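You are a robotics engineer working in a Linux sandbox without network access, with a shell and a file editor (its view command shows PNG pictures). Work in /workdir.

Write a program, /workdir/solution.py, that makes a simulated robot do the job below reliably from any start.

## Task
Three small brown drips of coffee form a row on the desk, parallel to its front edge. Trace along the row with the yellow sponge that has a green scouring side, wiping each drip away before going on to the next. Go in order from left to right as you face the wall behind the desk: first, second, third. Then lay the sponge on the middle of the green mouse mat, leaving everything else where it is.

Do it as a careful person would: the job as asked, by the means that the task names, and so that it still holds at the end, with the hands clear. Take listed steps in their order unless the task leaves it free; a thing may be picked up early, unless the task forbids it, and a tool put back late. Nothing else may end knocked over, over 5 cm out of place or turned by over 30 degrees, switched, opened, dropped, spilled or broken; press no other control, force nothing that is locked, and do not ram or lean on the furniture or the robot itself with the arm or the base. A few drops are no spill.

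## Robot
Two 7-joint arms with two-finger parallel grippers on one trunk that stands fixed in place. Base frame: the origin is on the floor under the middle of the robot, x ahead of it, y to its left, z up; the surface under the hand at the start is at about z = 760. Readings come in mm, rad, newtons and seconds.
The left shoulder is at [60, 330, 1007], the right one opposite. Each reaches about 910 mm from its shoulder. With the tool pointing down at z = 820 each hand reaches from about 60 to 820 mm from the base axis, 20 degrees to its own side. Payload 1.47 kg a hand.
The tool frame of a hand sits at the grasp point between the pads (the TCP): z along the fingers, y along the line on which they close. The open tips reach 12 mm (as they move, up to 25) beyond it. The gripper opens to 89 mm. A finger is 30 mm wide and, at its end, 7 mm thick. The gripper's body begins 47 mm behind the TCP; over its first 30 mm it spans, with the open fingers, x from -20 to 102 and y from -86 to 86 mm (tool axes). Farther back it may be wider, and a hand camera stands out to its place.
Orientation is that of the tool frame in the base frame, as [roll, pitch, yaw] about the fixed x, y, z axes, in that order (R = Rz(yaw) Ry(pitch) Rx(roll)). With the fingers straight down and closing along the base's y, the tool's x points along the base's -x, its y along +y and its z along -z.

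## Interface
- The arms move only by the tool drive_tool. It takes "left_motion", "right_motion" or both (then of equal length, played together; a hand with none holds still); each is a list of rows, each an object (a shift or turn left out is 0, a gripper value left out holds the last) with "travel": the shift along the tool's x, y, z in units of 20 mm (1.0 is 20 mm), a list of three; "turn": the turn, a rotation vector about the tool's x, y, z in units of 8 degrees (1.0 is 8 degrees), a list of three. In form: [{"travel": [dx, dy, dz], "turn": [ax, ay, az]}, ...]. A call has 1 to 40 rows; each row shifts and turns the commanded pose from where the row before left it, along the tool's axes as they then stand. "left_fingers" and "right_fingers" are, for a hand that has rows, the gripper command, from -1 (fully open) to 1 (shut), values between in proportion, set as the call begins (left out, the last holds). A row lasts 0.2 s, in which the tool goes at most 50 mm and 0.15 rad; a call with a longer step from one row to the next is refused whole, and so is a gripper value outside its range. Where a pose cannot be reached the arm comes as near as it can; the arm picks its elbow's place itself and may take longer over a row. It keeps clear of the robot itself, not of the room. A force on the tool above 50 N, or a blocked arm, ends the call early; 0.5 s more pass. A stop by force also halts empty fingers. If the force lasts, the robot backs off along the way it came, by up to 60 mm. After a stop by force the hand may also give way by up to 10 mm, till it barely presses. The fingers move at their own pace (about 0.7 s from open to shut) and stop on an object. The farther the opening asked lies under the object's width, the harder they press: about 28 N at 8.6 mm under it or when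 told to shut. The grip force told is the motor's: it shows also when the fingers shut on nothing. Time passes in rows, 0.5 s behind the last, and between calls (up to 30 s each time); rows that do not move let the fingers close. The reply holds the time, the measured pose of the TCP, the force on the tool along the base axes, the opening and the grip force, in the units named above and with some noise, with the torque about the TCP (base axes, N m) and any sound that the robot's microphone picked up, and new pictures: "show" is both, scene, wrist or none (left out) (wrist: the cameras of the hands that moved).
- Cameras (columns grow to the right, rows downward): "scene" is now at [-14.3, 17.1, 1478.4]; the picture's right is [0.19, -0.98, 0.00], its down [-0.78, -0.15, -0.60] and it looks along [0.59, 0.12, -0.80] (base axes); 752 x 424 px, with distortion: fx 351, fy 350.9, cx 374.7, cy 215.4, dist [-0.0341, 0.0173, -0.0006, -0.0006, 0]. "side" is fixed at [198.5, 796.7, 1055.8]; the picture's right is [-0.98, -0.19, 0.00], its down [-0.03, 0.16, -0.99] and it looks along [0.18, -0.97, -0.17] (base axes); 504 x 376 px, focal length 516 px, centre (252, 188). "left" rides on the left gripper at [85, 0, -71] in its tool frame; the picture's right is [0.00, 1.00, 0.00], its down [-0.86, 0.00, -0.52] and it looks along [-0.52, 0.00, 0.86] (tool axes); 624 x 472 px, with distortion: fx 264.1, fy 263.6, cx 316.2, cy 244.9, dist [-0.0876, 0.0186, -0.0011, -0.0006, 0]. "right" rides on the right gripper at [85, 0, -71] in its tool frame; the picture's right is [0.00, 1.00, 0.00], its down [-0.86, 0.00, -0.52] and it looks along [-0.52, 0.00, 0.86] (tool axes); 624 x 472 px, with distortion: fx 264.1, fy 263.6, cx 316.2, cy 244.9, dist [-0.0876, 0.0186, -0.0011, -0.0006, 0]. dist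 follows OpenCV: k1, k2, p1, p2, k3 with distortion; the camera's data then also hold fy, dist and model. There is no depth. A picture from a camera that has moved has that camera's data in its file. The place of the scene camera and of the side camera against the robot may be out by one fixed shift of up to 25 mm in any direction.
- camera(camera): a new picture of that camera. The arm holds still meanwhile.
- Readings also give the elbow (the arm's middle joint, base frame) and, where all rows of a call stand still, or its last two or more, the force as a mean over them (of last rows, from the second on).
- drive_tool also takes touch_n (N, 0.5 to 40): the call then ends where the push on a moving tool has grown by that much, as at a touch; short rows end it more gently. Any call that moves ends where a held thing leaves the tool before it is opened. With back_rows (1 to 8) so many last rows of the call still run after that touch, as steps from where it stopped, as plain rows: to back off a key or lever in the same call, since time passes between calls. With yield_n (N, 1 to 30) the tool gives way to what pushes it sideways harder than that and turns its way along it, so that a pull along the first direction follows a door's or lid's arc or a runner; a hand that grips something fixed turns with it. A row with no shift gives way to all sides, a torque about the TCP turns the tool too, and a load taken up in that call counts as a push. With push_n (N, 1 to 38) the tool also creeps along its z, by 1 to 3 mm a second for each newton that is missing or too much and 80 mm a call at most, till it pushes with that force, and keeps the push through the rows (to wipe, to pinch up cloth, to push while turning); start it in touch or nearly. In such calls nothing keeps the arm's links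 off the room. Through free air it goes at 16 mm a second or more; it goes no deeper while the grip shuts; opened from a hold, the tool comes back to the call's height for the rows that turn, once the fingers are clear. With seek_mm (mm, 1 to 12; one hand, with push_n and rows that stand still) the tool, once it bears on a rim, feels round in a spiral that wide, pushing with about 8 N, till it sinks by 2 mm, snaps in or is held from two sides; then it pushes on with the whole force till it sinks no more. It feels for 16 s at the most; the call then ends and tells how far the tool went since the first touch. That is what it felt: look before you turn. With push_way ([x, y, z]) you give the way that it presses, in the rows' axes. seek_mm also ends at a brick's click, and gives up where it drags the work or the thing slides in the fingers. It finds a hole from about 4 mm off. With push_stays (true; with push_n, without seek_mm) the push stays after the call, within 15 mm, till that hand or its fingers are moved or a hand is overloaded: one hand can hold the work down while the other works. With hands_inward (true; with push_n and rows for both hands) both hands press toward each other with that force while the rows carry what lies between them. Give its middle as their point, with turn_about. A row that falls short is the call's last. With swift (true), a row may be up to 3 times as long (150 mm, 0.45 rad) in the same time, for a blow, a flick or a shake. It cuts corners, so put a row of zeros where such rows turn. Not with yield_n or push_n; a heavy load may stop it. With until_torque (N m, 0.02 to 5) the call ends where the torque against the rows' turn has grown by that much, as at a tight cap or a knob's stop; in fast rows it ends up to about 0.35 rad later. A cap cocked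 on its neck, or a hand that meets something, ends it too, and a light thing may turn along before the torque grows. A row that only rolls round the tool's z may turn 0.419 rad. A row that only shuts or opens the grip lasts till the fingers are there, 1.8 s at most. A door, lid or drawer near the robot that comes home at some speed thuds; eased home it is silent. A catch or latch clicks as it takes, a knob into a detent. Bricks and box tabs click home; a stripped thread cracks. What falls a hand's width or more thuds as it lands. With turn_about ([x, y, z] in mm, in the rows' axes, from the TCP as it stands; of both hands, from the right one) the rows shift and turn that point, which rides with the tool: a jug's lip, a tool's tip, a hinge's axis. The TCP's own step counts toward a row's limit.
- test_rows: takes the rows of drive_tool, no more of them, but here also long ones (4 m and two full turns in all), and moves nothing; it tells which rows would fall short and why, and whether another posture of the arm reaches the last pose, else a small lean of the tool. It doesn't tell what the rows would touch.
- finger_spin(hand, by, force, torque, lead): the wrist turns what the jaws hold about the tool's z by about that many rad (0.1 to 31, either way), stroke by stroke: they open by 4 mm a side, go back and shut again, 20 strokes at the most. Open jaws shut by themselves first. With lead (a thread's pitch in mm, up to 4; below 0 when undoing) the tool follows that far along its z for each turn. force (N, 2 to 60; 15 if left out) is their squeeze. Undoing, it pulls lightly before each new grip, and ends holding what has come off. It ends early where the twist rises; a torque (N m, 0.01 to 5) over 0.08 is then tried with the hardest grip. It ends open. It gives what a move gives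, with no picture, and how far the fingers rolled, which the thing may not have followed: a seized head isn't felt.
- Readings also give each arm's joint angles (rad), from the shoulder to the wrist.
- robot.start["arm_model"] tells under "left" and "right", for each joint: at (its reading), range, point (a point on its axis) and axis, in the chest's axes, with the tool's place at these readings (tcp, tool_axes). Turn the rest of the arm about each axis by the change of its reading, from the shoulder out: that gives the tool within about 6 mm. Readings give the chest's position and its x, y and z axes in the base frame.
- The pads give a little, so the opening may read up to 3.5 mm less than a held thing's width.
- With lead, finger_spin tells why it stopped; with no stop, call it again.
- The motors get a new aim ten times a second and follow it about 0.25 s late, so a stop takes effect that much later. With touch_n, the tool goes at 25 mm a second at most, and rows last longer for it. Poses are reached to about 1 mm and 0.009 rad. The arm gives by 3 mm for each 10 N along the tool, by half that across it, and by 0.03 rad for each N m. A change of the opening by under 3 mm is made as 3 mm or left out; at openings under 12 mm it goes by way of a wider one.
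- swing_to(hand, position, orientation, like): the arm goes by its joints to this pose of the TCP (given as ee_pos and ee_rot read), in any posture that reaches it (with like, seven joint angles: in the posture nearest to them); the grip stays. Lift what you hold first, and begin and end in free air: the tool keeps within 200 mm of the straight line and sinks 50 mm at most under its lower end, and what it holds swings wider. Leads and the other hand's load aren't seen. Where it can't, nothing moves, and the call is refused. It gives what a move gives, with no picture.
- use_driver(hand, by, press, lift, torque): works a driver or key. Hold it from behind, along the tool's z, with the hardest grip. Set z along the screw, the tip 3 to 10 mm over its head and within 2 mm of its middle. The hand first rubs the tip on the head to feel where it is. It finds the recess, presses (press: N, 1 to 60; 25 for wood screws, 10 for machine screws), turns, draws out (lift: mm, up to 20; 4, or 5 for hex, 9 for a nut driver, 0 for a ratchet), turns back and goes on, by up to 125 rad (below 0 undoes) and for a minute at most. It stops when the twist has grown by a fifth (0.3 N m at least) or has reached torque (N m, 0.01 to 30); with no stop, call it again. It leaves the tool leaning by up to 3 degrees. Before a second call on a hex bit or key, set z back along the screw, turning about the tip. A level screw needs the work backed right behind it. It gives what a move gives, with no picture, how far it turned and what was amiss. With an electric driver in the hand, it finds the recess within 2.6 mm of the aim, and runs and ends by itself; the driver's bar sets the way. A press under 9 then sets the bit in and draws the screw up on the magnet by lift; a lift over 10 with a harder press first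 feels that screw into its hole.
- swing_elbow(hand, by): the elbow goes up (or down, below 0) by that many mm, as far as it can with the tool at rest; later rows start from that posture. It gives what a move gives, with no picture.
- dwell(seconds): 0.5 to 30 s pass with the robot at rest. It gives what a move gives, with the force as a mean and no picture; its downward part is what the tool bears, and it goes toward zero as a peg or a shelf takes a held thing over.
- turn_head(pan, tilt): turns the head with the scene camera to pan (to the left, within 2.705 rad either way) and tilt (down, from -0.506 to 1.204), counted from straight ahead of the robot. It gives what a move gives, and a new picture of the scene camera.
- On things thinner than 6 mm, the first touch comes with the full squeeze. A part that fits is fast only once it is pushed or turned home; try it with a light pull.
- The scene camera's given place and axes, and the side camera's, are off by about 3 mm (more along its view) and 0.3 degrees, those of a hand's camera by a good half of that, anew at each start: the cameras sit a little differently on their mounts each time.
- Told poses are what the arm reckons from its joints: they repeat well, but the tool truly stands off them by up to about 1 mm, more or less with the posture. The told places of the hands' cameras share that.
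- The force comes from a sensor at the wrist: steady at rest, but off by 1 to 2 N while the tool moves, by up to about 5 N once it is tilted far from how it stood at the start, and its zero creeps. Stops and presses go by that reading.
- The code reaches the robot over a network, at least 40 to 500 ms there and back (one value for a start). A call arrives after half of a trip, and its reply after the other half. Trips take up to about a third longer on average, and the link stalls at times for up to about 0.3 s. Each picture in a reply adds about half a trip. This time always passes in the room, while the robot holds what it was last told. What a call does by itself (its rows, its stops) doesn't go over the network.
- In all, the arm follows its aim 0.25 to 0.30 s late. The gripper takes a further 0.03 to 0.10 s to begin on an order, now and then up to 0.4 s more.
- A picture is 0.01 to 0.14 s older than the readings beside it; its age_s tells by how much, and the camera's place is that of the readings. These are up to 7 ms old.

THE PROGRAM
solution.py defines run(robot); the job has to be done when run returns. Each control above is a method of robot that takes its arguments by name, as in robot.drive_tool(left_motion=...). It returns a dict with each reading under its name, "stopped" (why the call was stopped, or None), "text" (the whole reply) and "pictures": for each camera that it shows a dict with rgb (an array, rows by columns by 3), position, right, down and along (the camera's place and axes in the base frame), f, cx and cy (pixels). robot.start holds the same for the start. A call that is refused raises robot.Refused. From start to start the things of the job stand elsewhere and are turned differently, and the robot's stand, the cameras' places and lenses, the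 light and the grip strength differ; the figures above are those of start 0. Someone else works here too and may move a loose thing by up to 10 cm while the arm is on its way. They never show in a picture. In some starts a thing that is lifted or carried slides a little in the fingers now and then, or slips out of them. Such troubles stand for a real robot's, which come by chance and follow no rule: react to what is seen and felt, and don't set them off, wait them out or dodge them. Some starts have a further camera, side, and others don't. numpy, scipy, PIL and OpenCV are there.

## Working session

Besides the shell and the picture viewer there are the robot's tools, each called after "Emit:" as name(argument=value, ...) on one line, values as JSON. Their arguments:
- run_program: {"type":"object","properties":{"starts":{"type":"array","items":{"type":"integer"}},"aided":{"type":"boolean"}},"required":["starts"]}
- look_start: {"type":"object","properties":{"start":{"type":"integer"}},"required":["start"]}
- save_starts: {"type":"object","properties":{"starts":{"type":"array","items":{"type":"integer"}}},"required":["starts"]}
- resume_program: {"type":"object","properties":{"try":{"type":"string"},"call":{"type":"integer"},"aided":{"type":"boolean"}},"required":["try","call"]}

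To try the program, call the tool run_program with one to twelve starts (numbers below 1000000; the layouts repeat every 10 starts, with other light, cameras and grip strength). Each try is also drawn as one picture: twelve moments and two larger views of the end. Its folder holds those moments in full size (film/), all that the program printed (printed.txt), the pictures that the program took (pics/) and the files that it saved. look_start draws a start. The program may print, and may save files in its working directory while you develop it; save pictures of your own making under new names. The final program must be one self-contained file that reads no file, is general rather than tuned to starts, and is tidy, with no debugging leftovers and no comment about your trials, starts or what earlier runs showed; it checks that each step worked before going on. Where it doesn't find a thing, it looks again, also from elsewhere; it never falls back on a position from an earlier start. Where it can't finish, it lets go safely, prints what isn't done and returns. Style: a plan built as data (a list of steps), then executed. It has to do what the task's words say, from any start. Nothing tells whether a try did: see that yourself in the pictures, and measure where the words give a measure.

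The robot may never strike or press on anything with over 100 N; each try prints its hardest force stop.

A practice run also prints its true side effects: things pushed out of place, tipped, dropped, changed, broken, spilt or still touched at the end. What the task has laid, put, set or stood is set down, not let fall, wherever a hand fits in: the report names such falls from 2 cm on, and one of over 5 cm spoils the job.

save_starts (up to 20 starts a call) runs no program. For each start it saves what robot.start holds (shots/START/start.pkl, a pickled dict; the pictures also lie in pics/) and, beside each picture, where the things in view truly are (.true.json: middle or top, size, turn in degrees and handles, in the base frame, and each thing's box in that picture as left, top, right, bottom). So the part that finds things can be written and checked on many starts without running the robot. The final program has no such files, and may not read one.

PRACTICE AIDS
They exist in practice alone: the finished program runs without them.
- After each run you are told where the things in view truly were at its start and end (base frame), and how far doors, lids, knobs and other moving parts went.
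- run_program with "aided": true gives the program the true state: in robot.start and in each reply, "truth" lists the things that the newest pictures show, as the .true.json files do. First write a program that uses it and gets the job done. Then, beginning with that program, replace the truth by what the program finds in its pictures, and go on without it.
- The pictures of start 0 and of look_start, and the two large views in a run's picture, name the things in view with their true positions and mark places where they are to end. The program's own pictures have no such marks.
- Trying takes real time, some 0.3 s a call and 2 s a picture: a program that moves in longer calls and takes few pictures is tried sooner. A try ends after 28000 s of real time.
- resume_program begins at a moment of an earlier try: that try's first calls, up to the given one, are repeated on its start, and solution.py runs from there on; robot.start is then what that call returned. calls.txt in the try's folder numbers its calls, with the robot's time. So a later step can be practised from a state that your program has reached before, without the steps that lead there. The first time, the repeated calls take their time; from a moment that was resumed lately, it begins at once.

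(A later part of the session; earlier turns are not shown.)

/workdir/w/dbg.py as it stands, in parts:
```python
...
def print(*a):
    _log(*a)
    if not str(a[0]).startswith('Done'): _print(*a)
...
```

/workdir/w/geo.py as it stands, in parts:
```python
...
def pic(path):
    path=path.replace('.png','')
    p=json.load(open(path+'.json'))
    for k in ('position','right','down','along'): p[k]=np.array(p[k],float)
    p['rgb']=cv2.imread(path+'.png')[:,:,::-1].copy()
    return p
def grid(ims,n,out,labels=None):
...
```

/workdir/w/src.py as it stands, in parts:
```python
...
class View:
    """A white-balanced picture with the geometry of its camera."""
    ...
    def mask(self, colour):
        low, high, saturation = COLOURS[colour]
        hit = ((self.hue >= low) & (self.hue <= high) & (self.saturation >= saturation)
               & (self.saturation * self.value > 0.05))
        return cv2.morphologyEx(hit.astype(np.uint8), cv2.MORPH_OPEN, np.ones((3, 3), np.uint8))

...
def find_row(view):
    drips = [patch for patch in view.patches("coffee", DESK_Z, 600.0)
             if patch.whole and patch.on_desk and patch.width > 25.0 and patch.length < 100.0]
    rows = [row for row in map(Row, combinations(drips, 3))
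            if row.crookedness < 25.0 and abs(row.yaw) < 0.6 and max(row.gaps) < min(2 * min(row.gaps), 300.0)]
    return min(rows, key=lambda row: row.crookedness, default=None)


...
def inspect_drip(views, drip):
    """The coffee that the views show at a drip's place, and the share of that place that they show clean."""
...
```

Emit:
run_program(starts=[100,101,102,103,104,105,106])

```text
start 100: the program ran to its end; ended at 87 s after 32 calls; force stops 0; side effects: none; picture: runs/009_start100/film.png
truly, at the start (base frame, mm): sponge middle [333.0, -250.0, 776.0]; green mouse mat top [695.0, -110.0, 762.0], turned -90.0 degrees; silver bow hair clip middle [521.0, 183.0, 767.0], turned -33.0 degrees; cream spotted bow hair clip middle [513.0, 208.0, 772.0], turned -2.0 degrees; cream spotted bow hair clip jaw middle [510.0, 203.0, 767.0], turned to -0.0 degrees (shut 0.0, open 24.0); silver bow hair clip jaw middle [518.0, 184.0, 761.0], turned to -0.0 degrees (shut 0.0, open 24.0); white plush rabbit middle [565.0, 38.0, 777.0]; pink flat hair clip jaw middle [582.0, 181.0, 772.0], turned to -0.0 degrees (shut 0.0, open 26.0); pink bear hair clip middle [541.0, 232.0, 768.0], turned -89.0 degrees; pink flat hair clip middle [575.0, 182.0, 766.0], turned 171.0 degrees; long pale pink hair clip middle [562.0, 212.0, 766.0], turned 1.0 degrees; blue flat hair clip middle [573.0, 171.0, 761.0], turned -167.0 degrees; blue flat hair clip jaw middle [581.0, 173.0, 765.0], turned to -0.0 degrees (shut 0.0, open 26.0); white plush rabbit hair clip middle [566.0, 37.0, 765.0], turned -22.0 degrees; long pale pink hair clip jaw middle [561.0, 212.0, 761.0], turned to -0.0 degrees (shut 0.0, open 24.0); lilac flower hair clip middle [591.0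, 211.0, 773.0], turned 12.0 degrees
truly, at the end (base frame, mm): sponge middle [706.0, -104.0, 778.0]; green mouse mat top [695.0, -110.0, 762.0], turned -90.0 degrees; blue butterfly claw hair clip jaw middle [536.0, 522.0, 781.0], turned to -0.0 degrees (shut 0.0, open 52.0); pen pot middle [550.0, -640.0, 809.0], turned -90.0 degrees; blue butterfly claw hair clip middle [536.0, 522.0, 767.0], turned -115.0 degrees; black claw hair clip jaw middle [548.0, 444.0, 774.0], turned to -0.0 degrees (shut 0.0, open 52.0); black claw hair clip middle [546.0, 444.0, 765.0], turned -70.0 degrees; blue gift box lid middle [560.0, -378.0, 804.0], turned -82.0 degrees; blue bow hair clip middle [524.0, 373.0, 767.0], turned -32.0 degrees; spray bottle middle [520.0, -860.0, 895.0], turned 110.0 degrees; brown gift box middle [560.0, -378.0, 785.0], turned -82.0 degrees; clear shell hair clip middle [621.0, 506.0, 767.0], turned -98.0 degrees; beige bow hair clip middle [620.0, 464.0, 768.0], turned -104.0 degrees
truly, parts that move: cream spotted bow hair clip jaw turns from 0 (shut) to 24 (open) degrees: -0 at the start, -0 to -0 on the way, -0 at the end; silver bow hair clip jaw turns from 0 (shut) to 24 (open) degrees: -0 at the start, -0 to -0 on the way, -0 at the end; pink flat hair clip jaw turns from 0 (shut) to 26 (open) degrees: -0 at the start, -0 to -0 on the way, -0 at the end; blue flat hair clip jaw turns from 0 (shut) to 26 (open) degrees: -0 at the start, -0 to -0 on the way, -0 at the end; long pale pink hair clip jaw turns from 0 (shut) to 24 (open) degrees: -0 at the start, -0 to -0 on the way, -0 at the end; blue butterfly claw hair clip jaw turns from 0 (shut) to 52 (open) degrees: -0 at the start, -0 to -0 on the way, -0 at the end; black claw hair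 clip jaw turns from 0 (shut) to 52 (open) degrees: -0 at the start, -0 to -0 on the way, -0 at the end; pink basket right handle turns from 0 (shut) to 100 (open) degrees: -0 at the start, -0 to -0 on the way, -0 at the end

start 101: the program ran to its end; ended at 89 s after 32 calls; force stops 0; side effects: none; picture: runs/009_start101/film.png
truly, at the start (base frame, mm): sponge middle [310.0, -265.0, 776.0]; green mouse mat top [695.0, -60.0, 762.0], turned -90.0 degrees; cotton bud tub lid middle [658.0, -250.0, 845.0], turned -155.0 degrees; blue gift box lid middle [560.0, -328.0, 804.0], turned -82.0 degrees; silver bow hair clip middle [521.0, 233.0, 767.0], turned -33.0 degrees; cream spotted bow hair clip middle [513.0, 258.0, 772.0], turned -2.0 degrees; cream spotted bow hair clip jaw middle [510.0, 253.0, 767.0], turned to -0.0 degrees (shut 0.0, open 24.0); silver bow hair clip jaw middle [518.0, 234.0, 761.0], turned to -0.0 degrees (shut 0.0, open 24.0); white plush rabbit middle [565.0, 88.0, 777.0]; brown gift box middle [560.0, -328.0, 785.0], turned -82.0 degrees; pink bear hair clip middle [541.0, 282.0, 768.0], turned -89.0 degrees; pink flat hair clip jaw middle [582.0, 231.0, 772.0], turned to -0.0 degrees (shut 0.0, open 26.0); pink flat hair clip middle [575.0, 232.0, 766.0], turned 171.0 degrees; long pale pink hair clip middle [562.0, 262.0, 766.0], turned 1.0 degrees; cotton bud tub middle [658.0, -250.0, 804.0], turned -155.0 degrees; white plush rabbit hair clip middle [566.0, 87.0, 765.0], turned -22.0 degrees
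truly, at the end (base frame, mm): sponge middle [705.0, -52.0, 778.0]; green mouse mat top [695.0, -60.0, 762.0], turned -90.0 degrees; pen pot middle [550.0, -590.0, 809.0], turned -90.0 degrees; blue butterfly claw hair clip jaw middle [536.0, 572.0, 781.0], turned to -0.0 degrees (shut 0.0, open 52.0); spray bottle trigger middle [532.0, -845.0, 985.0], turned to -0.0 degrees (shut 0.0, open 20.0); blue butterfly claw hair clip middle [536.0, 572.0, 767.0], turned -115.0 degrees; black claw hair clip jaw middle [548.0, 494.0, 774.0], turned to -0.0 degrees (shut 0.0, open 52.0); spray bottle middle [520.0, -810.0, 895.0], turned 110.0 degrees; black claw hair clip middle [546.0, 494.0, 765.0], turned -70.0 degrees; blue bow hair clip middle [524.0, 423.0, 767.0], turned -32.0 degrees; blue gift box lid middle [560.0, -328.0, 804.0], turned -82.0 degrees; clear shell hair clip middle [621.0, 556.0, 767.0], turned -98.0 degrees; beige bow hair clip middle [620.0, 514.0, 768.0], turned -104.0 degrees; yellow bow hair clip jaw middle [583.0, 391.0, 770.0], turned to -0.0 degrees (shut 0.0, open 24.0); yellow bow hair clip middle [583.0, 392.0, 764.0], turned -24.0 degrees; desk fan vanes middle [717.0, -720.0, 1025.0], turned to 0.0 degrees (shut 0.0, open 180.0)
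truly, parts that move: cream spotted bow hair clip jaw turns from 0 (shut) to 24 (open) degrees: -0 at the start, -0 to -0 on the way, -0 at the end; silver bow hair clip jaw turns from 0 (shut) to 24 (open) degrees: -0 at the start, -0 to -0 on the way, -0 at the end; pink flat hair clip jaw turns from 0 (shut) to 26 (open) degrees: -0 at the start, -0 to -0 on the way, -0 at the end; blue flat hair clip jaw turns from 0 (shut) to 26 (open) degrees: -0 at the start, -0 to -0 on the way, -0 at the end; long pale pink hair clip jaw turns from 0 (shut) to 24 (open) degrees: -0 at the start, -0 to -0 on the way, -0 at the end; white plush rabbit hair clip jaw turns from 0 (shut) to 24 (open) degrees: -0 at the start, -0 to -0 on the way, -0 at the end; blue butterfly claw hair clip jaw turns from 0 (shut) to 52 (open) degrees: -0 at the start, -0 to -0 on the way, -0 at the end; spray bottle trigger turns from 0 (shut) to 20 (open) degrees: -0 at the start, -0 to -0 on the way, -0 at the end

start 102: the program ran to its end; ended at 83 s after 32 calls; force stops 0; side effects: none; picture: runs/009_start102/film.png
truly, at the start (base frame, mm): sponge middle [424.0, -174.0, 776.0]; green mouse mat top [695.0, -60.0, 762.0], turned -90.0 degrees; cotton bud tub lid middle [658.0, -250.0, 845.0], turned -155.0 degrees; blue gift box lid middle [560.0, -328.0, 804.0], turned -82.0 degrees; cream spotted bow hair clip middle [513.0, 258.0, 772.0], turned -2.0 degrees; silver bow hair clip middle [521.0, 233.0, 767.0], turned -33.0 degrees; cream spotted bow hair clip jaw middle [510.0, 253.0, 767.0], turned to -0.0 degrees (shut 0.0, open 24.0); silver bow hair clip jaw middle [518.0, 234.0, 761.0], turned to -0.0 degrees (shut 0.0, open 24.0); brown gift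 box middle [560.0, -328.0, 785.0], turned -82.0 degrees; cotton bud tub middle [658.0, -250.0, 804.0], turned -155.0 degrees; pink bear hair clip middle [541.0, 282.0, 768.0], turned -89.0 degrees; long pale pink hair clip middle [562.0, 262.0, 766.0], turned 1.0 degrees; pink flat hair clip jaw middle [582.0, 231.0, 772.0], turned to -0.0 degrees (shut 0.0, open 26.0); pink flat hair clip middle [575.0, 232.0, 766.0], turned 171.0 degrees; long pale pink hair clip jaw middle [561.0, 262.0, 761.0], turned to -0.0 degrees (shut 0.0, open 24.0); blue flat hair clip jaw middle [581.0, 223.0, 765.0], turned to -0.0 degrees (shut 0.0, open 26.0)
truly, at the end (base frame, mm): sponge middle [705.0, -51.0, 778.0]; green mouse mat top [695.0, -60.0, 762.0], turned -90.0 degrees; pen pot middle [550.0, -590.0, 809.0], turned -90.0 degrees; blue butterfly claw hair clip jaw middle [536.0, 572.0, 781.0], turned to -0.0 degrees (shut 0.0, open 52.0); spray bottle trigger middle [532.0, -845.0, 985.0], turned to -0.0 degrees (shut 0.0, open 20.0); blue butterfly claw hair clip middle [536.0, 572.0, 767.0], turned -115.0 degrees; black claw hair clip jaw middle [548.0, 494.0, 774.0], turned to -0.0 degrees (shut 0.0, open 52.0); spray bottle middle [520.0, -810.0, 895.0], turned 110.0 degrees; black claw hair clip middle [546.0, 494.0, 765.0], turned -70.0 degrees; blue bow hair clip middle [524.0, 423.0, 767.0], turned -32.0 degrees; blue gift box lid middle [560.0, -328.0, 804.0], turned -82.0 degrees; clear shell hair clip middle [621.0, 556.0, 767.0], turned -98.0 degrees; beige bow hair clip middle [620.0, 514.0, 768.0], turned -104.0 degrees; yellow bow hair clip jaw middle [583.0, 391.0, 770.0], turned to -0.0 degrees (shut 0.0, open 24.0); yellow bow hair clip middle [583.0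, 392.0, 764.0], turned -24.0 degrees; desk fan vanes middle [717.0, -720.0, 1025.0], turned to 0.0 degrees (shut 0.0, open 180.0)
truly, parts that move: cream spotted bow hair clip jaw turns from 0 (shut) to 24 (open) degrees: -0 at the start, -0 to -0 on the way, -0 at the end; silver bow hair clip jaw turns from 0 (shut) to 24 (open) degrees: -0 at the start, -0 to -0 on the way, -0 at the end; pink flat hair clip jaw turns from 0 (shut) to 26 (open) degrees: -0 at the start, -0 to -0 on the way, -0 at the end; long pale pink hair clip jaw turns from 0 (shut) to 24 (open) degrees: -0 at the start, -0 to -0 on the way, -0 at the end; blue flat hair clip jaw turns from 0 (shut) to 26 (open) degrees: -0 at the start, -0 to -0 on the way, -0 at the end; blue butterfly claw hair clip jaw turns from 0 (shut) to 52 (open) degrees: -0 at the start, -0 to -0 on the way, -0 at the end; spray bottle trigger turns from 0 (shut) to 20 (open) degrees: -0 at the start, -0 to -0 on the way, -0 at the end; black claw hair clip jaw turns from 0 (shut) to 52 (open) degrees: -0 at the start, -0 to -0 on the way, -0 at the end

start 103: the program ran to its end; ended at 89 s after 32 calls; force stops 0; side effects: none; picture: runs/009_start103/film.png
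truly, at the start (base frame, mm): sponge middle [282.0, -280.0, 776.0]; green mouse mat top [695.0, -60.0, 762.0], turned -90.0 degrees; blue gift box lid middle [560.0, -328.0, 804.0], turned -82.0 degrees; cotton bud tub lid middle [658.0, -250.0, 845.0], turned -155.0 degrees; brown gift box middle [560.0, -328.0, 785.0], turned -82.0 degrees; black flat hair clip jaw middle [584.0, 306.0, 776.0], turned to -0.0 degrees (shut 0.0, open 26.0); cotton bud tub middle [658.0, -250.0, 804.0], turned -155.0 degrees; pink bear hair clip middle [541.0, 282.0, 768.0], turned -89.0 degrees; black flat hair clip middle [590.0, 302.0, 771.0], turned -38.0 degrees; lilac flower hair clip middle [591.0, 261.0, 773.0], turned 12.0 degrees; cream spotted bow hair clip middle [513.0, 258.0, 772.0], turned -2.0 degrees; blue star hair clip middle [577.0, 289.0, 767.0], turned -99.0 degrees; long pale pink hair clip middle [562.0, 262.0, 766.0], turned 1.0 degrees; pink flat hair clip jaw middle [582.0, 231.0, 772.0], turned to -0.0 degrees (shut 0.0, open 26.0); silver bow hair clip middle [521.0, 233.0, 767.0], turned -33.0 degrees; frosted flat hair clip jaw middle [610.0, 283.0, 765.0], turned to -0.0 degrees (shut 0.0, open 26.0)
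truly, at the end (base frame, mm): sponge middle [707.0, -54.0, 778.0]; green mouse mat top [695.0, -60.0, 762.0], turned -90.0 degrees; pen pot middle [550.0, -590.0, 809.0], turned -90.0 degrees; blue butterfly claw hair clip jaw middle [536.0, 572.0, 781.0], turned to -0.0 degrees (shut 0.0, open 52.0); blue butterfly claw hair clip middle [536.0, 572.0, 767.0], turned -115.0 degrees; black claw hair clip jaw middle [548.0, 494.0, 774.0], turned to -0.0 degrees (shut 0.0, open 52.0); spray bottle middle [520.0, -810.0, 895.0], turned 110.0 degrees; black claw hair clip middle [546.0, 494.0, 765.0], turned -70.0 degrees; blue bow hair clip middle [524.0, 423.0, 767.0], turned -32.0 degrees; blue gift box lid middle [560.0, -328.0, 804.0], turned -82.0 degrees; clear shell hair clip middle [621.0, 556.0, 767.0], turned -98.0 degrees; beige bow hair clip middle [620.0, 514.0, 768.0], turned -104.0 degrees; yellow bow hair clip jaw middle [583.0, 391.0, 770.0], turned to -0.0 degrees (shut 0.0, open 24.0); yellow bow hair clip middle [583.0, 392.0, 764.0], turned -24.0 degrees; brown gift box middle [560.0, -328.0, 785.0], turned -82.0 degrees; desk fan vanes middle [717.0, -720.0, 1025.0], turned to 0.0 degrees (shut 0.0, open 180.0)
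truly, parts that move: black flat hair clip jaw turns from 0 (shut) to 26 (open) degrees: -0 at the start, -0 to -0 on the way, -0 at the end; pink flat hair clip jaw turns from 0 (shut) to 26 (open) degrees: -0 at the start, -0 to -0 on the way, -0 at the end; frosted flat hair clip jaw turns from 0 (shut) to 26 (open) degrees: -0 at the start, -0 to -0 on the way, -0 at the end; yellow bow hair clip jaw turns from 0 (shut) to 24 (open) degrees: -0 at the start, -0 to -0 on the way, -0 at the end; blue flat hair clip jaw turns from 0 (shut) to 26 (open) degrees: -0 at the start, -0 to -0 on the way, -0 at the end; blue butterfly claw hair clip jaw turns from 0 (shut) to 52 (open) degrees: -0 at the start, -0 to -0 on the way, -0 at the end; black claw hair clip jaw turns from 0 (shut) to 52 (open) degrees: -0 at the start, -0 to -0 on the way, -0 at the end; desk fan vanes turns from 0 (shut) to 180 (open) degrees: 0 at the start, 0 to 0 on the way, 0 at the end

start 104: the program ran to its end; ended at 93 s after 32 calls; force stops 0; side effects: none; picture: runs/009_start104/film.png
truly, at the start (base frame, mm): sponge middle [424.0, -119.0, 776.0]; green mouse mat top [695.0, -60.0, 762.0], turned -90.0 degrees; cream spotted bow hair clip middle [513.0, 258.0, 772.0], turned -2.0 degrees; silver bow hair clip middle [521.0, 233.0, 767.0], turned -33.0 degrees; cream spotted bow hair clip jaw middle [510.0, 254.0, 767.0], turned to -0.0 degrees (shut 0.0, open 24.0); silver bow hair clip jaw middle [518.0, 234.0, 761.0], turned to -0.0 degrees (shut 0.0, open 24.0); pink bear hair clip middle [541.0, 282.0, 768.0], turned -89.0 degrees; long pale pink hair clip middle [562.0, 262.0, 766.0], turned 1.0 degrees; pink flat hair clip jaw middle [582.0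, 231.0, 772.0], turned to -0.0 degrees (shut 0.0, open 26.0); pink flat hair clip middle [575.0, 232.0, 766.0], turned 171.0 degrees; white plush rabbit middle [565.0, 88.0, 777.0]; blue flat hair clip middle [573.0, 221.0, 761.0], turned -167.0 degrees; blue flat hair clip jaw middle [580.0, 223.0, 765.0], turned to -0.0 degrees (shut 0.0, open 26.0); long pale pink hair clip jaw middle [561.0, 262.0, 761.0], turned to -0.0 degrees (shut 0.0, open 24.0); lilac flower hair clip middle [591.0, 261.0, 773.0], turned 12.0 degrees; blue star hair clip middle [577.0, 289.0, 767.0], turned -99.0 degrees
truly, at the end (base frame, mm): sponge middle [703.0, -53.0, 778.0]; green mouse mat top [695.0, -60.0, 762.0], turned -90.0 degrees; pen pot middle [550.0, -590.0, 809.0], turned -90.0 degrees; blue butterfly claw hair clip jaw middle [535.0, 572.0, 781.0], turned to -0.0 degrees (shut 0.0, open 52.0); blue butterfly claw hair clip middle [535.0, 572.0, 767.0], turned -115.0 degrees; black claw hair clip jaw middle [548.0, 494.0, 774.0], turned to -0.0 degrees (shut 0.0, open 52.0); spray bottle middle [520.0, -810.0, 895.0], turned 110.0 degrees; black claw hair clip middle [546.0, 494.0, 765.0], turned -70.0 degrees; blue bow hair clip middle [524.0, 424.0, 767.0], turned -32.0 degrees; blue gift box lid middle [560.0, -328.0, 804.0], turned -82.0 degrees; clear shell hair clip middle [621.0, 556.0, 767.0], turned -98.0 degrees; beige bow hair clip middle [620.0, 514.0, 768.0], turned -104.0 degrees; yellow bow hair clip jaw middle [583.0, 391.0, 770.0], turned to -0.0 degrees (shut 0.0, open 24.0); yellow bow hair clip middle [583.0, 392.0, 764.0], turned -24.0 degrees; desk fan vanes middle [717.0, -719.0, 1025.0], turned to 0.0 degrees (shut 0.0, open 180.0)
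truly, parts that move: cream spotted bow hair clip jaw turns from 0 (shut) to 24 (open) degrees: -0 at the start, -0 to -0 on the way, -0 at the end; silver bow hair clip jaw turns from 0 (shut) to 24 (open) degrees: -0 at the start, -0 to -0 on the way, -0 at the end; pink flat hair clip jaw turns from 0 (shut) to 26 (open) degrees: -0 at the start, -0 to -0 on the way, -0 at the end; blue flat hair clip jaw turns from 0 (shut) to 26 (open) degrees: -0 at the start, -0 to -0 on the way, -0 at the end; long pale pink hair clip jaw turns from 0 (shut) to 24 (open) degrees: -0 at the start, -0 to -0 on the way, -0 at the end; blue butterfly claw hair clip jaw turns from 0 (shut) to 52 (open) degrees: -0 at the start, -0 to -0 on the way, -0 at the end; spray bottle trigger turns from 0 (shut) to 20 (open) degrees: -0 at the start, -0 to -0 on the way, -0 at the end; black claw hair clip jaw turns from 0 (shut) to 52 (open) degrees: -0 at the start, -0 to -0 on the way, -0 at the end

start 105: the program ran to its end; ended at 83 s after 32 calls; force stops 0; side effects: none; picture: runs/009_start105/film.png
truly, at the start (base frame, mm): sponge middle [394.0, -189.0, 776.0]; green mouse mat top [695.0, -60.0, 762.0], turned -90.0 degrees; silver bow hair clip middle [521.0, 233.0, 767.0], turned -33.0 degrees; cream spotted bow hair clip middle [513.0, 258.0, 772.0], turned -2.0 degrees; blue gift box lid middle [560.0, -328.0, 804.0], turned -82.0 degrees; cream spotted bow hair clip jaw middle [510.0, 253.0, 767.0], turned to -0.0 degrees (shut 0.0, open 24.0); cotton bud tub lid middle [658.0, -250.0, 845.0], turned -155.0 degrees; silver bow hair clip jaw middle [518.0, 234.0, 761.0], turned to -0.0 degrees (shut 0.0, open 24.0); white plush rabbit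 middle [565.0, 88.0, 777.0]; pink bear hair clip middle [541.0, 282.0, 768.0], turned -89.0 degrees; pink flat hair clip jaw middle [582.0, 231.0, 772.0], turned to -0.0 degrees (shut 0.0, open 26.0); brown gift box middle [560.0, -328.0, 785.0], turned -82.0 degrees; long pale pink hair clip middle [562.0, 262.0, 766.0], turned 1.0 degrees; pink flat hair clip middle [575.0, 232.0, 766.0], turned 171.0 degrees; blue flat hair clip middle [573.0, 221.0, 761.0], turned -167.0 degrees; blue flat hair clip jaw middle [581.0, 223.0, 765.0], turned to -0.0 degrees (shut 0.0, open 26.0)
truly, at the end (base frame, mm): sponge middle [705.0, -52.0, 778.0]; green mouse mat top [695.0, -60.0, 762.0], turned -90.0 degrees; pen pot middle [550.0, -590.0, 809.0], turned -90.0 degrees; blue butterfly claw hair clip jaw middle [536.0, 572.0, 781.0], turned to -0.0 degrees (shut 0.0, open 52.0); blue butterfly claw hair clip middle [536.0, 572.0, 767.0], turned -115.0 degrees; black claw hair clip jaw middle [548.0, 494.0, 774.0], turned to -0.0 degrees (shut 0.0, open 52.0); spray bottle middle [520.0, -810.0, 895.0], turned 110.0 degrees; black claw hair clip middle [546.0, 494.0, 765.0], turned -70.0 degrees; blue bow hair clip middle [524.0, 423.0, 767.0], turned -32.0 degrees; blue gift box lid middle [560.0, -328.0, 804.0], turned -82.0 degrees; clear shell hair clip middle [621.0, 556.0, 767.0], turned -98.0 degrees; beige bow hair clip middle [620.0, 514.0, 768.0], turned -104.0 degrees; yellow bow hair clip jaw middle [583.0, 391.0, 770.0], turned to -0.0 degrees (shut 0.0, open 24.0); yellow bow hair clip middle [583.0, 392.0, 764.0], turned -24.0 degrees; desk fan vanes middle [717.0, -720.0, 1025.0], turned to 0.0 degrees (shut 0.0, open 180.0); brown gift box middle [560.0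, -328.0, 785.0], turned -82.0 degrees
truly, parts that move: cream spotted bow hair clip jaw turns from 0 (shut) to 24 (open) degrees: -0 at the start, -0 to -0 on the way, -0 at the end; silver bow hair clip jaw turns from 0 (shut) to 24 (open) degrees: -0 at the start, -0 to -0 on the way, -0 at the end; pink flat hair clip jaw turns from 0 (shut) to 26 (open) degrees: -0 at the start, -0 to -0 on the way, -0 at the end; blue flat hair clip jaw turns from 0 (shut) to 26 (open) degrees: -0 at the start, -0 to -0 on the way, -0 at the end; long pale pink hair clip jaw turns from 0 (shut) to 24 (open) degrees: -0 at the start, -0 to -0 on the way, -0 at the end; white plush rabbit hair clip jaw turns from 0 (shut) to 24 (open) degrees: -0 at the start, -0 to -0 on the way, -0 at the end; blue butterfly claw hair clip jaw turns from 0 (shut) to 52 (open) degrees: -0 at the start, -0 to -0 on the way, -0 at the end; black claw hair clip jaw turns from 0 (shut) to 52 (open) degrees: -0 at the start, -0 to -0 on the way, -0 at the end

start 106: the program ran to its end; ended at 96 s after 33 calls; force stops 0; side effects: none; picture: runs/009_start106/film.png
truly, at the start (base frame, mm): sponge middle [291.0, -344.0, 776.0]; green mouse mat top [695.0, -110.0, 762.0], turned -90.0 degrees; cotton bud tub lid middle [658.0, -300.0, 845.0], turned -155.0 degrees; blue gift box lid middle [560.0, -378.0, 804.0], turned -82.0 degrees; brown gift box middle [560.0, -378.0, 785.0], turned -82.0 degrees; cotton bud tub middle [658.0, -300.0, 804.0], turned -155.0 degrees; cream spotted bow hair clip middle [513.0, 208.0, 772.0], turned -2.0 degrees; silver bow hair clip middle [521.0, 183.0, 767.0], turned -33.0 degrees; cream spotted bow hair clip jaw middle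 [510.0, 204.0, 767.0], turned to -0.0 degrees (shut 0.0, open 24.0); silver bow hair clip jaw middle [518.0, 184.0, 761.0], turned to -0.0 degrees (shut 0.0, open 24.0); pink bear hair clip middle [541.0, 232.0, 768.0], turned -89.0 degrees; long pale pink hair clip middle [562.0, 212.0, 766.0], turned 1.0 degrees; pink flat hair clip jaw middle [582.0, 181.0, 772.0], turned to -0.0 degrees (shut 0.0, open 26.0); pink flat hair clip middle [575.0, 182.0, 766.0], turned 171.0 degrees; long pale pink hair clip jaw middle [561.0, 212.0, 761.0], turned to -0.0 degrees (shut 0.0, open 24.0); lilac flower hair clip middle [591.0, 211.0, 773.0], turned 12.0 degrees
truly, at the end (base frame, mm): sponge middle [706.0, -104.0, 778.0]; green mouse mat top [695.0, -110.0, 762.0], turned -90.0 degrees; blue butterfly claw hair clip jaw middle [535.0, 522.0, 781.0], turned to -0.0 degrees (shut 0.0, open 52.0); pen pot middle [550.0, -640.0, 809.0], turned -90.0 degrees; blue butterfly claw hair clip middle [535.0, 522.0, 767.0], turned -115.0 degrees; black claw hair clip jaw middle [548.0, 444.0, 774.0], turned to -0.0 degrees (shut 0.0, open 52.0); black claw hair clip middle [546.0, 444.0, 765.0], turned -70.0 degrees; blue gift box lid middle [560.0, -378.0, 804.0], turned -82.0 degrees; blue bow hair clip middle [524.0, 374.0, 767.0], turned -32.0 degrees; blue bow hair clip jaw middle [525.0, 375.0, 761.0], turned to -0.0 degrees (shut 0.0, open 24.0); spray bottle middle [520.0, -860.0, 895.0], turned 110.0 degrees; brown gift box middle [560.0, -378.0, 785.0], turned -82.0 degrees; clear shell hair clip middle [621.0, 506.0, 767.0], turned -98.0 degrees; beige bow hair clip middle [620.0, 464.0, 768.0], turned -104.0 degrees
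truly, parts that move: cream spotted bow hair clip jaw turns from 0 (shut) to 24 (open) degrees: -0 at the start, -0 to -0 on the way, -0 at the end; silver bow hair clip jaw turns from 0 (shut) to 24 (open) degrees: -0 at the start, -0 to -0 on the way, -0 at the end; pink flat hair clip jaw turns from 0 (shut) to 26 (open) degrees: -0 at the start, -0 to -0 on the way, -0 at the end; long pale pink hair clip jaw turns from 0 (shut) to 24 (open) degrees: -0 at the start, -0 to -0 on the way, -0 at the end; blue flat hair clip jaw turns from 0 (shut) to 26 (open) degrees: -0 at the start, -0 to -0 on the way, -0 at the end; black flat hair clip jaw turns from 0 (shut) to 26 (open) degrees: -0 at the start, -0 to -0 on the way, -0 at the end; blue butterfly claw hair clip jaw turns from 0 (shut) to 52 (open) degrees: -0 at the start, -0 to -0 on the way, -0 at the end; black claw hair clip jaw turns from 0 (shut) to 52 (open) degrees: -0 at the start, -0 to -0 on the way, -0 at the end
```

```bash
cd /workdir && ls runs && ls runs/009_start106 runs/009_start106/pics runs/009_start106/film && cat runs/009_start106/log.txt | cut -c1-220
```

```text
002_start9
003_start3
004_start3
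005_start3
006_start3
008_start7
008_start8
008_start9
009_start100
009_start101
009_start102
009_start103
009_start104
009_start105
009_start106
runs/009_start106:
calls.txt
film
film.png
log.txt
pics
printed.txt
solution.py

runs/009_start106/film:
00_0s.png
01_6s.png
02_13s.png
03_23s.png
04_29s.png
05_48s.png
06_55s.png
07_69s.png
08_77s.png
09_82s.png
10_96s.png
11_96s.png

runs/009_start106/pics:
000_left.json
000_left.png
000_right.json
000_right.png
000_scene.json
000_scene.png
000_side.json
000_side.png
004_scene.json
004_scene.png
005_right.json
005_right.png
007_right.json
007_right.png
008_right.json
008_right.png
010_right.json
010_right.png
011_right.json
011_right.png
021_right.json
021_right.png
022_right.json
022_right.png
023_right.json
023_right.png
025_right.json
025_right.png
027_right.json
027_right.png
028_right.json
028_right.png
030_right.json
030_right.png
032_right.json
032_right.png
043_right.json
043_right.png
044_right.json
044_right.png
  [2.9] drive r n=11 {} p=[299.6, -559.9, 1060.5] r=[-3.14, 0.0, 2.079] F=[0.2, -0.6, 0.0] w=88.8 g=0.1 j4,7=2.183,-2.138 
  [6.2] drive l n=12 {} p=[299.9, 560.7, 1060.6] r=[3.14, -0.002, -2.082] F=[-0.1, 0.1, -0.1] w=88.8 g=0.0 j4,7=2.22,-2.466 
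  [7.7] turn_ r n=0 {'pan': 0.0, 'tilt': 0.95} p=[299.8, -559.9, 1060.4] r=[-3.14, 0.0, 2.081] F=[-0.1, -0.1, 0.2] w=88.8 g=0.0 j4,7=2.183,-2.14 
      find_sponge [ 296.1 -345.4] yaw 4.7 93x63
      find_row [([336.9, 211.2], 57), ([339.1, 68.8], 55), ([337.1, -76.8], 52)]
      find_mat front [643.3 -97.4] yaw -2.5 250x190 inset 71
Done: find the sponge, the drips and the mouse mat
  [13.2] drive r n=16 {'show': 'wrist'} p=[671.9, -103.6, 1030.9] r=[3.139, 0.003, 3.137] F=[-0.1, -0.1, 0.2] w=88.8 g=0.0 j4,7=0.724,-2.443 
      find_mat front [ 625.4 -101.2] yaw -2.4 245x186 inset 76
Done: measure the mouse mat
  [16.5] drive r n=12 {'show': 'wrist'} p=[300.4, 68.1, 1031.1] r=[-3.141, 0.002, 3.141] F=[0.0, -0.2, -0.2] w=88.8 g=0.0 j4,7=1.841,-1.464 
      find_row [([324.0, 200.0], 56), ([328.7, 60.5], 53), ([325.6, -79.8], 52)]
Done: measure the drips
  [23.2] drive r n=29 {'show': 'wrist'} p=[296.0, -345.6, 933.6] r=[3.138, 0.003, 0.08] F=[0.3, -0.2, 0.1] w=88.8 g=0.2 j4,7=2.738,0.648 
      find_sponge [ 295.4 -343.3] yaw 4.6 90x63
  [25.7] drive r n=4 {'show': 'wrist'} p=[294.9, -343.3, 836.3] r=[-3.138, 0.002, 0.081] F=[0.3, -0.1, 0.2] w=88.8 g=0.2 j4,7=2.915,0.67 
      find_sponge [ 295.8 -343.5] yaw 4.9 92x62
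  [28.6] drive r n=6 {'show': 'wrist', 'touch_n': 4.0} p=[296.2, -343.6, 791.9] r=[-3.138, -0.003, 0.089] F=[0.1, -0.3, 0.1] w=88.8 g=0.0 j4,7=2.948,0.698 
      find_sponge [ 296.9 -343.4] yaw 5.3 93x62
  [30.6] drive r n=4 {'right_fingers': 0.01} p=[297.2, -343.7, 793.1] r=[-3.138, -0.002, 0.089] F=[-0.6, -0.1, 4.8] w=46.4 g=8.3 j4,7=2.941,0.698 
Done: take the sponge
  [31.9] drive r n=3 {} p=[296.9, -343.4, 817.8] r=[3.136, 0.0, 0.089] F=[0.1, -0.2, 0.0] w=45.6 g=6.1 j4,7=2.929,0.684 
  [41.9] drive r n=40 {} p=[388.6, 140.9, 817.9] r=[3.141, -0.004, -3.136] F=[0.4, -0.1, 0.3] w=45.6 g=6.6 j4,7=1.775,-2.251 
  [44.1] drive r n=7 {} p=[323.8, 269.1, 818.2] r=[3.142, -0.004, -3.135] F=[0.7, 0.0, -0.3] w=45.6 g=5.8 j4,7=1.321,-2.042 
  [46.3] drive r n=9 {'touch_n': 2.0} p=[323.8, 269.1, 798.6] r=[-3.141, 0.005, -3.135] F=[0.2, -0.1, 1.0] w=45.6 g=7.2 j4,7=1.335,-2.035 stopped in row 8 (right hand): the force on the tool changed by as much as was ask
  [48.1] drive r n=5 {'push_n': 5.0} p=[324.2, 269.3, 796.0] r=[3.14, 0.005, -3.135] F=[0.0, -0.3, 3.1] w=46.0 g=7.6 j4,7=1.34,-2.035 
  [49.2] drive r n=2 {'show': 'wrist', 'push_n': 5.0} p=[324.6, 269.0, 795.5] r=[3.137, -0.002, -3.135] F=[0.0, -0.3, 3.6] w=46.0 g=7.9 j4,7=1.34,-2.042 
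      overhang [1. 0.]
  [52.5] drive r n=12 {'show': 'wrist', 'push_n': 5.0} p=[324.1, 162.6, 793.8] r=[3.136, 0.002, -3.133] F=[0.6, 3.1, 4.9] w=46.0 g=7.9 j4,7=1.869,-2.115 
      overhang [0.7 0. ]
  [55.4] drive r n=10 {'show': 'wrist', 'push_n': 5.0} p=[325.6, 264.7, 793.0] r=[-3.128, 0.002, -3.138] F=[0.1, -3.4, 5.1] w=46.0 g=7.9 j4,7=1.337,-2.011 
      overhang [0.4 0. ]
      inspect_drip specks 0 clean 0.99
Done: wipe the first drip away
  [60.7] drive r n=22 {'show': 'wrist', 'push_n': 5.0} p=[326.4, 26.7, 792.3] r=[3.129, -0.004, -3.135] F=[0.1, 3.2, 5.3] w=46.0 g=7.8 j4,7=2.342,-2.248 
      overhang [0.4 0. ]
  [63.5] drive r n=10 {'show': 'wrist', 'push_n': 5.0} p=[328.8, 125.8, 792.3] r=[-3.131, -0.002, -3.138] F=[0.5, -3.6, 5.2] w=46.0 g=8.0 j4,7=1.988,-2.094 
      overhang [0.6 0. ]
      inspect_drip specks 0 clean 0.98
Done: wipe the second drip away
  [68.9] drive r n=22 {'show': 'wrist', 'push_n': 5.0} p=[325.9, -112.2, 792.3] r=[3.133, 0.005, -3.134] F=[0.0, 3.1, 5.1] w=46.0 g=8.1 j4,7=2.709,-2.461 
      overhang [0.4 0. ]
  [71.8] drive r n=10 {'show': 'wrist', 'push_n': 5.0} p=[325.7, -15.4, 792.2] r=[-3.131, -0.002, -3.138] F=[0.7, -3.2, 5.0] w=46.0 g=8.1 j4,7=2.45,-2.26 
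      overhang [1. 0.]
      inspect_drip specks 0 clean 0.96
Done: wipe the third drip away
  [73.3] drive r n=3 {} p=[325.3, -14.4, 816.7] r=[3.135, -0.002, -3.138] F=[0.1, -0.2, -0.3] w=45.6 g=6.5 j4,7=2.449,-2.281 
  [77.0] drive r n=15 {'show': 'wrist'} p=[640.6, -101.5, 820.5] r=[-3.135, 0.007, 3.098] F=[0.0, 0.1, -0.2] w=45.6 g=6.7 j4,7=1.52,-2.756 
      find_mat front [ 626.1 -100.1] yaw -2.7 251x140 inset 53
  [78.7] drive r n=4 {} p=[701.9, -103.6, 818.2] r=[3.14, -0.004, 3.098] F=[0.1, -0.3, -0.7] w=45.6 g=6.7 j4,7=1.114,-2.791 
  [80.8] drive r n=9 {'touch_n': 2.0} p=[702.3, -103.6, 800.9] r=[3.14, -0.004, 3.098] F=[0.4, -0.3, 0.7] w=45.6 g=7.1 j4,7=1.124,-2.805 stopped in row 7 (right hand): the force on the tool changed by as much as was aske
  [82.5] drive r n=5 {'push_n': 3.0} p=[702.5, -103.5, 799.3] r=[3.14, -0.002, 3.098] F=[0.2, -0.4, 2.1] w=46.0 g=7.3 j4,7=1.124,-2.805 
  [84.2] drive r n=4 {'right_fingers': -0.44} p=[702.0, -103.6, 798.4] r=[3.14, -0.002, 3.098] F=[0.2, -0.4, -0.2] w=64.0 g=0.6 j4,7=1.129,-2.805 
  [85.9] drive r n=4 {'right_fingers': -1.0} p=[702.0, -103.6, 798.4] r=[3.14, -0.002, 3.098] F=[0.3, -0.3, 0.0] w=88.8 g=0.0 j4,7=1.129,-2.805 
  [87.3] drive r n=3 {} p=[702.4, -103.6, 837.2] r=[3.14, -0.002, 3.098] F=[0.1, -0.3, -0.2] w=88.8 g=0.0 j4,7=1.096,-2.8 
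  [89.1] drive r n=5 {} p=[701.6, -103.7, 932.5] r=[-3.141, 0.002, 3.098] F=[0.4, -0.4, -0.1] w=88.8 g=0.1 j4,7=0.911,-2.784 
  [90.7] drive r n=4 {'show': 'wrist'} p=[633.8, -103.6, 1029.9] r=[3.139, 0.002, -3.14] F=[0.2, 0.1, 0.0] w=88.8 g=0.1 j4,7=1.15,-2.784 
      find_mat front [ 627.2 -100.5] yaw -2.5 247x189 inset 72
  [91.9] drive r n=2 {'show': 'wrist'} p=[634.2, -103.7, 1029.4] r=[3.139, 0.0, -3.14] F=[0.1, -0.1, -0.2] w=88.8 g=0.0 j4,7=1.148,-2.784 
      find_sponge [ 705.6 -104.3] yaw -2.7 91x64
Done: lay the sponge on the middle of the mouse mat
  [96.0] drive r n=16 {} p=[299.6, -559.5, 1063.2] r=[-3.136, 0.004, 2.077] F=[0.4, -0.1, -0.1] w=88.8 g=0.1 j4,7=2.225,-2.531 
Done: move the hands clear
```

View /workdir/runs/009_start106/film.png

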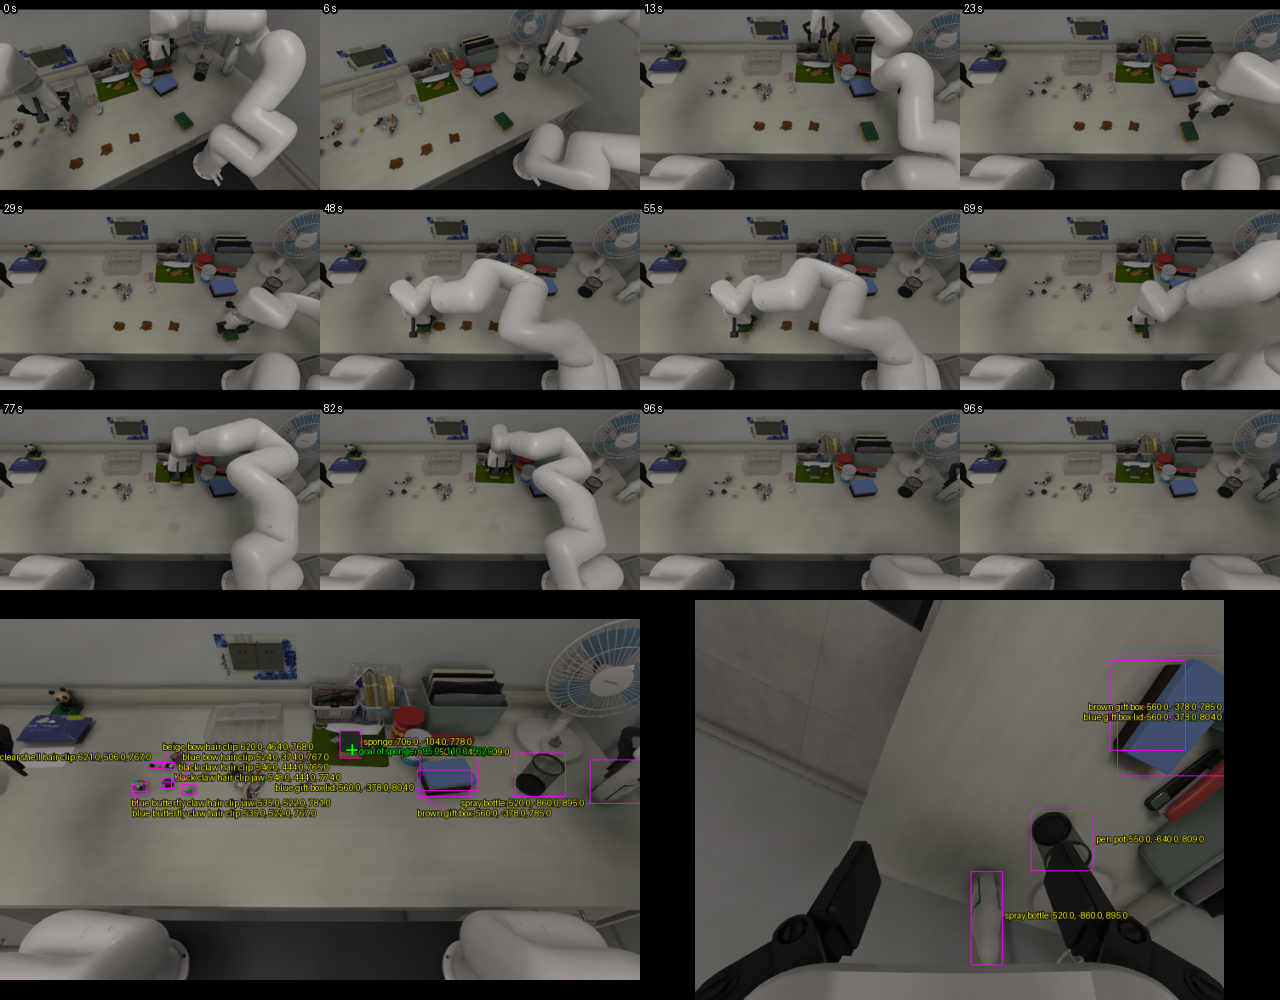

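```bash
cd /workdir && cat > w/ends.py <<'E'
import sys,glob,cv2,numpy as np,re
sys.path.insert(0,'/workdir/w')
from geo import grid
dirs=sorted(glob.glob(f'/workdir/runs/{sys.argv[1]}*'))
ims=[];lab=[]
for d in dirs:
    f=sorted(glob.glob(d+'/film/*.png'))[-1]
    im=cv2.imread(f)[:,:,::-1]
    h,w=im.shape[:2]
    im=im[int(h*.12):int(h*.85),int(w*.2):int(w*.85)]
    im=np.clip(im.astype(float)*170/np.median(im),0,255).astype(np.uint8)
    ims.append(im);lab.append(d.split('/')[-1])
grid(ims,3,'/workdir/w/ends.png',lab)
E
python w/ends.py 009; for d in runs/009*; do echo $d $(grep -c . $d/printed.txt) $(grep inspect_drip $d/log.txt | awk '{print $3"/"$5}') $(grep overhang $d/log.txt | tail -1); grep find_sponge $d/log.txt | head -4 | cut -c18-70 | tr '\n' '|'; echo; done; ls runs/006_start3/pics | grep right.png | tr '\n' ' '
```

```text
runs/009_start100 0 0/1.00 0/0.99 0/0.98 overhang [0.3 0. ]
 [ 346.1 -258.3] yaw 77.7 92x62| [ 332.5 -247.4] yaw 77.2 92x64| [ 331.  -245.8] yaw 76.8 92x63| [ 331.7 -245.1] yaw 76.9 93x63|
runs/009_start101 0 0/1.00 0/0.99 0/0.95 overhang [-1.3 -0. ]
 [ 319.9 -267. ] yaw -89.1 92x62| [ 308.8 -261.5] yaw -88.9 92x63| [ 308.5 -261.5] yaw -89.2 93x63| [ 308.8 -260.9] yaw -89.2 95x64|
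runs/009_start102 0 0/0.99 0/0.99 0/0.98 overhang [0.3 0. ]
 [ 432.5 -177.6] yaw 87.5 91x59| [ 426.8 -170.1] yaw 88.1 91x63| [ 426.7 -169.1] yaw 88.1 92x62| [ 426.4 -167.3] yaw 88.1 92x61|
runs/009_start103 0 0/1.00 0/0.99 0/0.97 overhang [-0.2 -0. ]
 [ 285.  -290.5] yaw 76.1 90x60| [ 281.1 -278.5] yaw 76.2 92x63| [ 281.5 -278. ] yaw 76.2 93x63| [ 281.9 -277.7] yaw 76.1 95x63|
runs/009_start104 0 0/1.00 0/0.99 0/0.96 overhang [-2.2 0. ]
 [ 438.8 -115.5] yaw -75.4 90x60| [ 422.8 -115.2] yaw -75.3 91x63| [ 422.2 -115.6] yaw -75.3 93x63| [ 421.6 -114.3] yaw -75.3 94x63|
runs/009_start105 0 0/1.00 0/1.00 0/0.98 overhang [-1.5 0. ]
 [ 398.6 -192.3] yaw 87.0 91x61| [ 396.3 -187.8] yaw 87.1 91x63| [ 396.3 -187. ] yaw 87.1 93x63| [ 395.9 -186.3] yaw 86.8 94x63|
runs/009_start106 0 0/0.99 0/0.98 0/0.96 overhang [1. 0.]
 [ 296.1 -345.4] yaw 4.7 93x63| [ 295.4 -343.3] yaw 4.6 90x63| [ 295.8 -343.5] yaw 4.9 92x62| [ 296.9 -343.4] yaw 5.3 93x62|
005_right.png 007_right.png 009_right.png 010_right.png 011_right.png 014_right.png 015_right.png 017_right.png 018_right.png 019_right.png 021_right.png 022_right.png 023_right.png 026_right.png 027_right.png 029_right.png 030_right.png 031_right.png 032_right.png 034_right.png 035_right.png 037_right.png 038_right.png 039_right.png 042_right.png 043_right.png 044_right.png 046_right.png 047_right.png 048_right.png 050_right.png 051_right.png 052_right.png 054_right.png 
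```

View /workdir/w/ends.png

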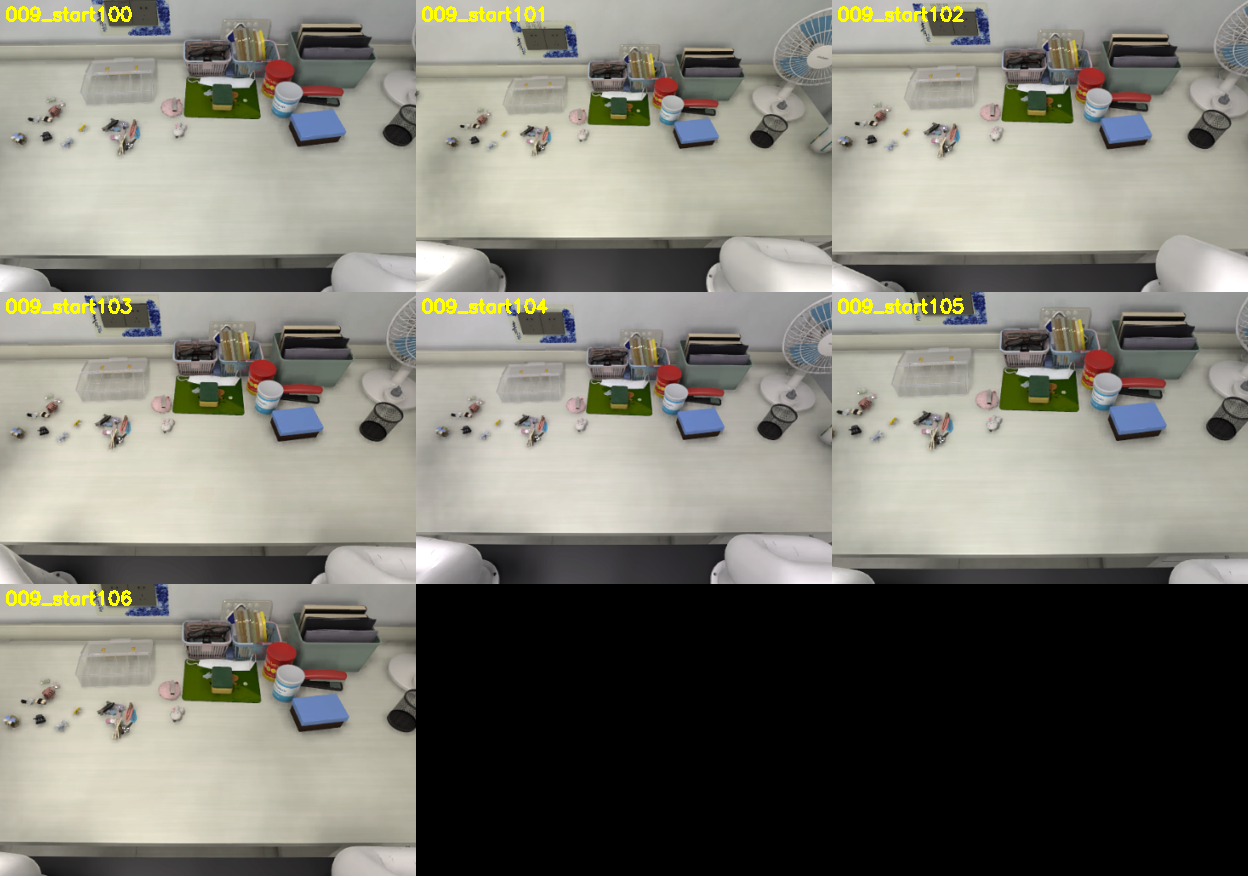

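```bash
cd /workdir && cat > w/speck.py <<'E'
import sys,glob,numpy as np,cv2
sys.path.insert(0,'/workdir/w')
from geo import *
import src
d='/workdir/runs/006_start3/pics/'
row=None
for n in ('005','007','009'):
    row=row or src.find_row(src.View(pic(d+n+'_right')))
print([(x.centre.round(),round(float(x.length))) for x in row.drips])
ims=[];lab=[]
for f in sorted(glob.glob(d+'*_right.png')):
    p=pic(f);v=src.View(p)
    out=[src.inspect_drip([v],x) for x in row.drips]
    print(f[-13:-4],p['position'].round(),[(len(s),round(float(c),2)) for s,c in out])
    if f[-13:-10] in ('029','030','031','032','034','035'):
        im=p['rgb'].copy()
        m=v.mask('coffee')>0
        im[cv2.dilate(m.astype(np.uint8),np.ones((7,7),np.uint8))>cv2.dilate(m.astype(np.uint8),np.ones((5,5),np.uint8))]=(255,0,255)
        ims.append(im);lab.append(f[-13:-4])
grid(ims,3,'/workdir/w/t.png',lab)
E
python w/speck.py
```

```text
Traceback (most recent call last):
  File "/workdir/w/speck.py", line 9, in <module>
    print([(x.centre.round(),round(float(x.length))) for x in row.drips])
                                                              ^^^^^^^^^
AttributeError: 'NoneType' object has no attribute 'drips'
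```

View /workdir/w/t.png

```text
The path /workdir/w/t.png does not exist. Please provide a valid path.
```

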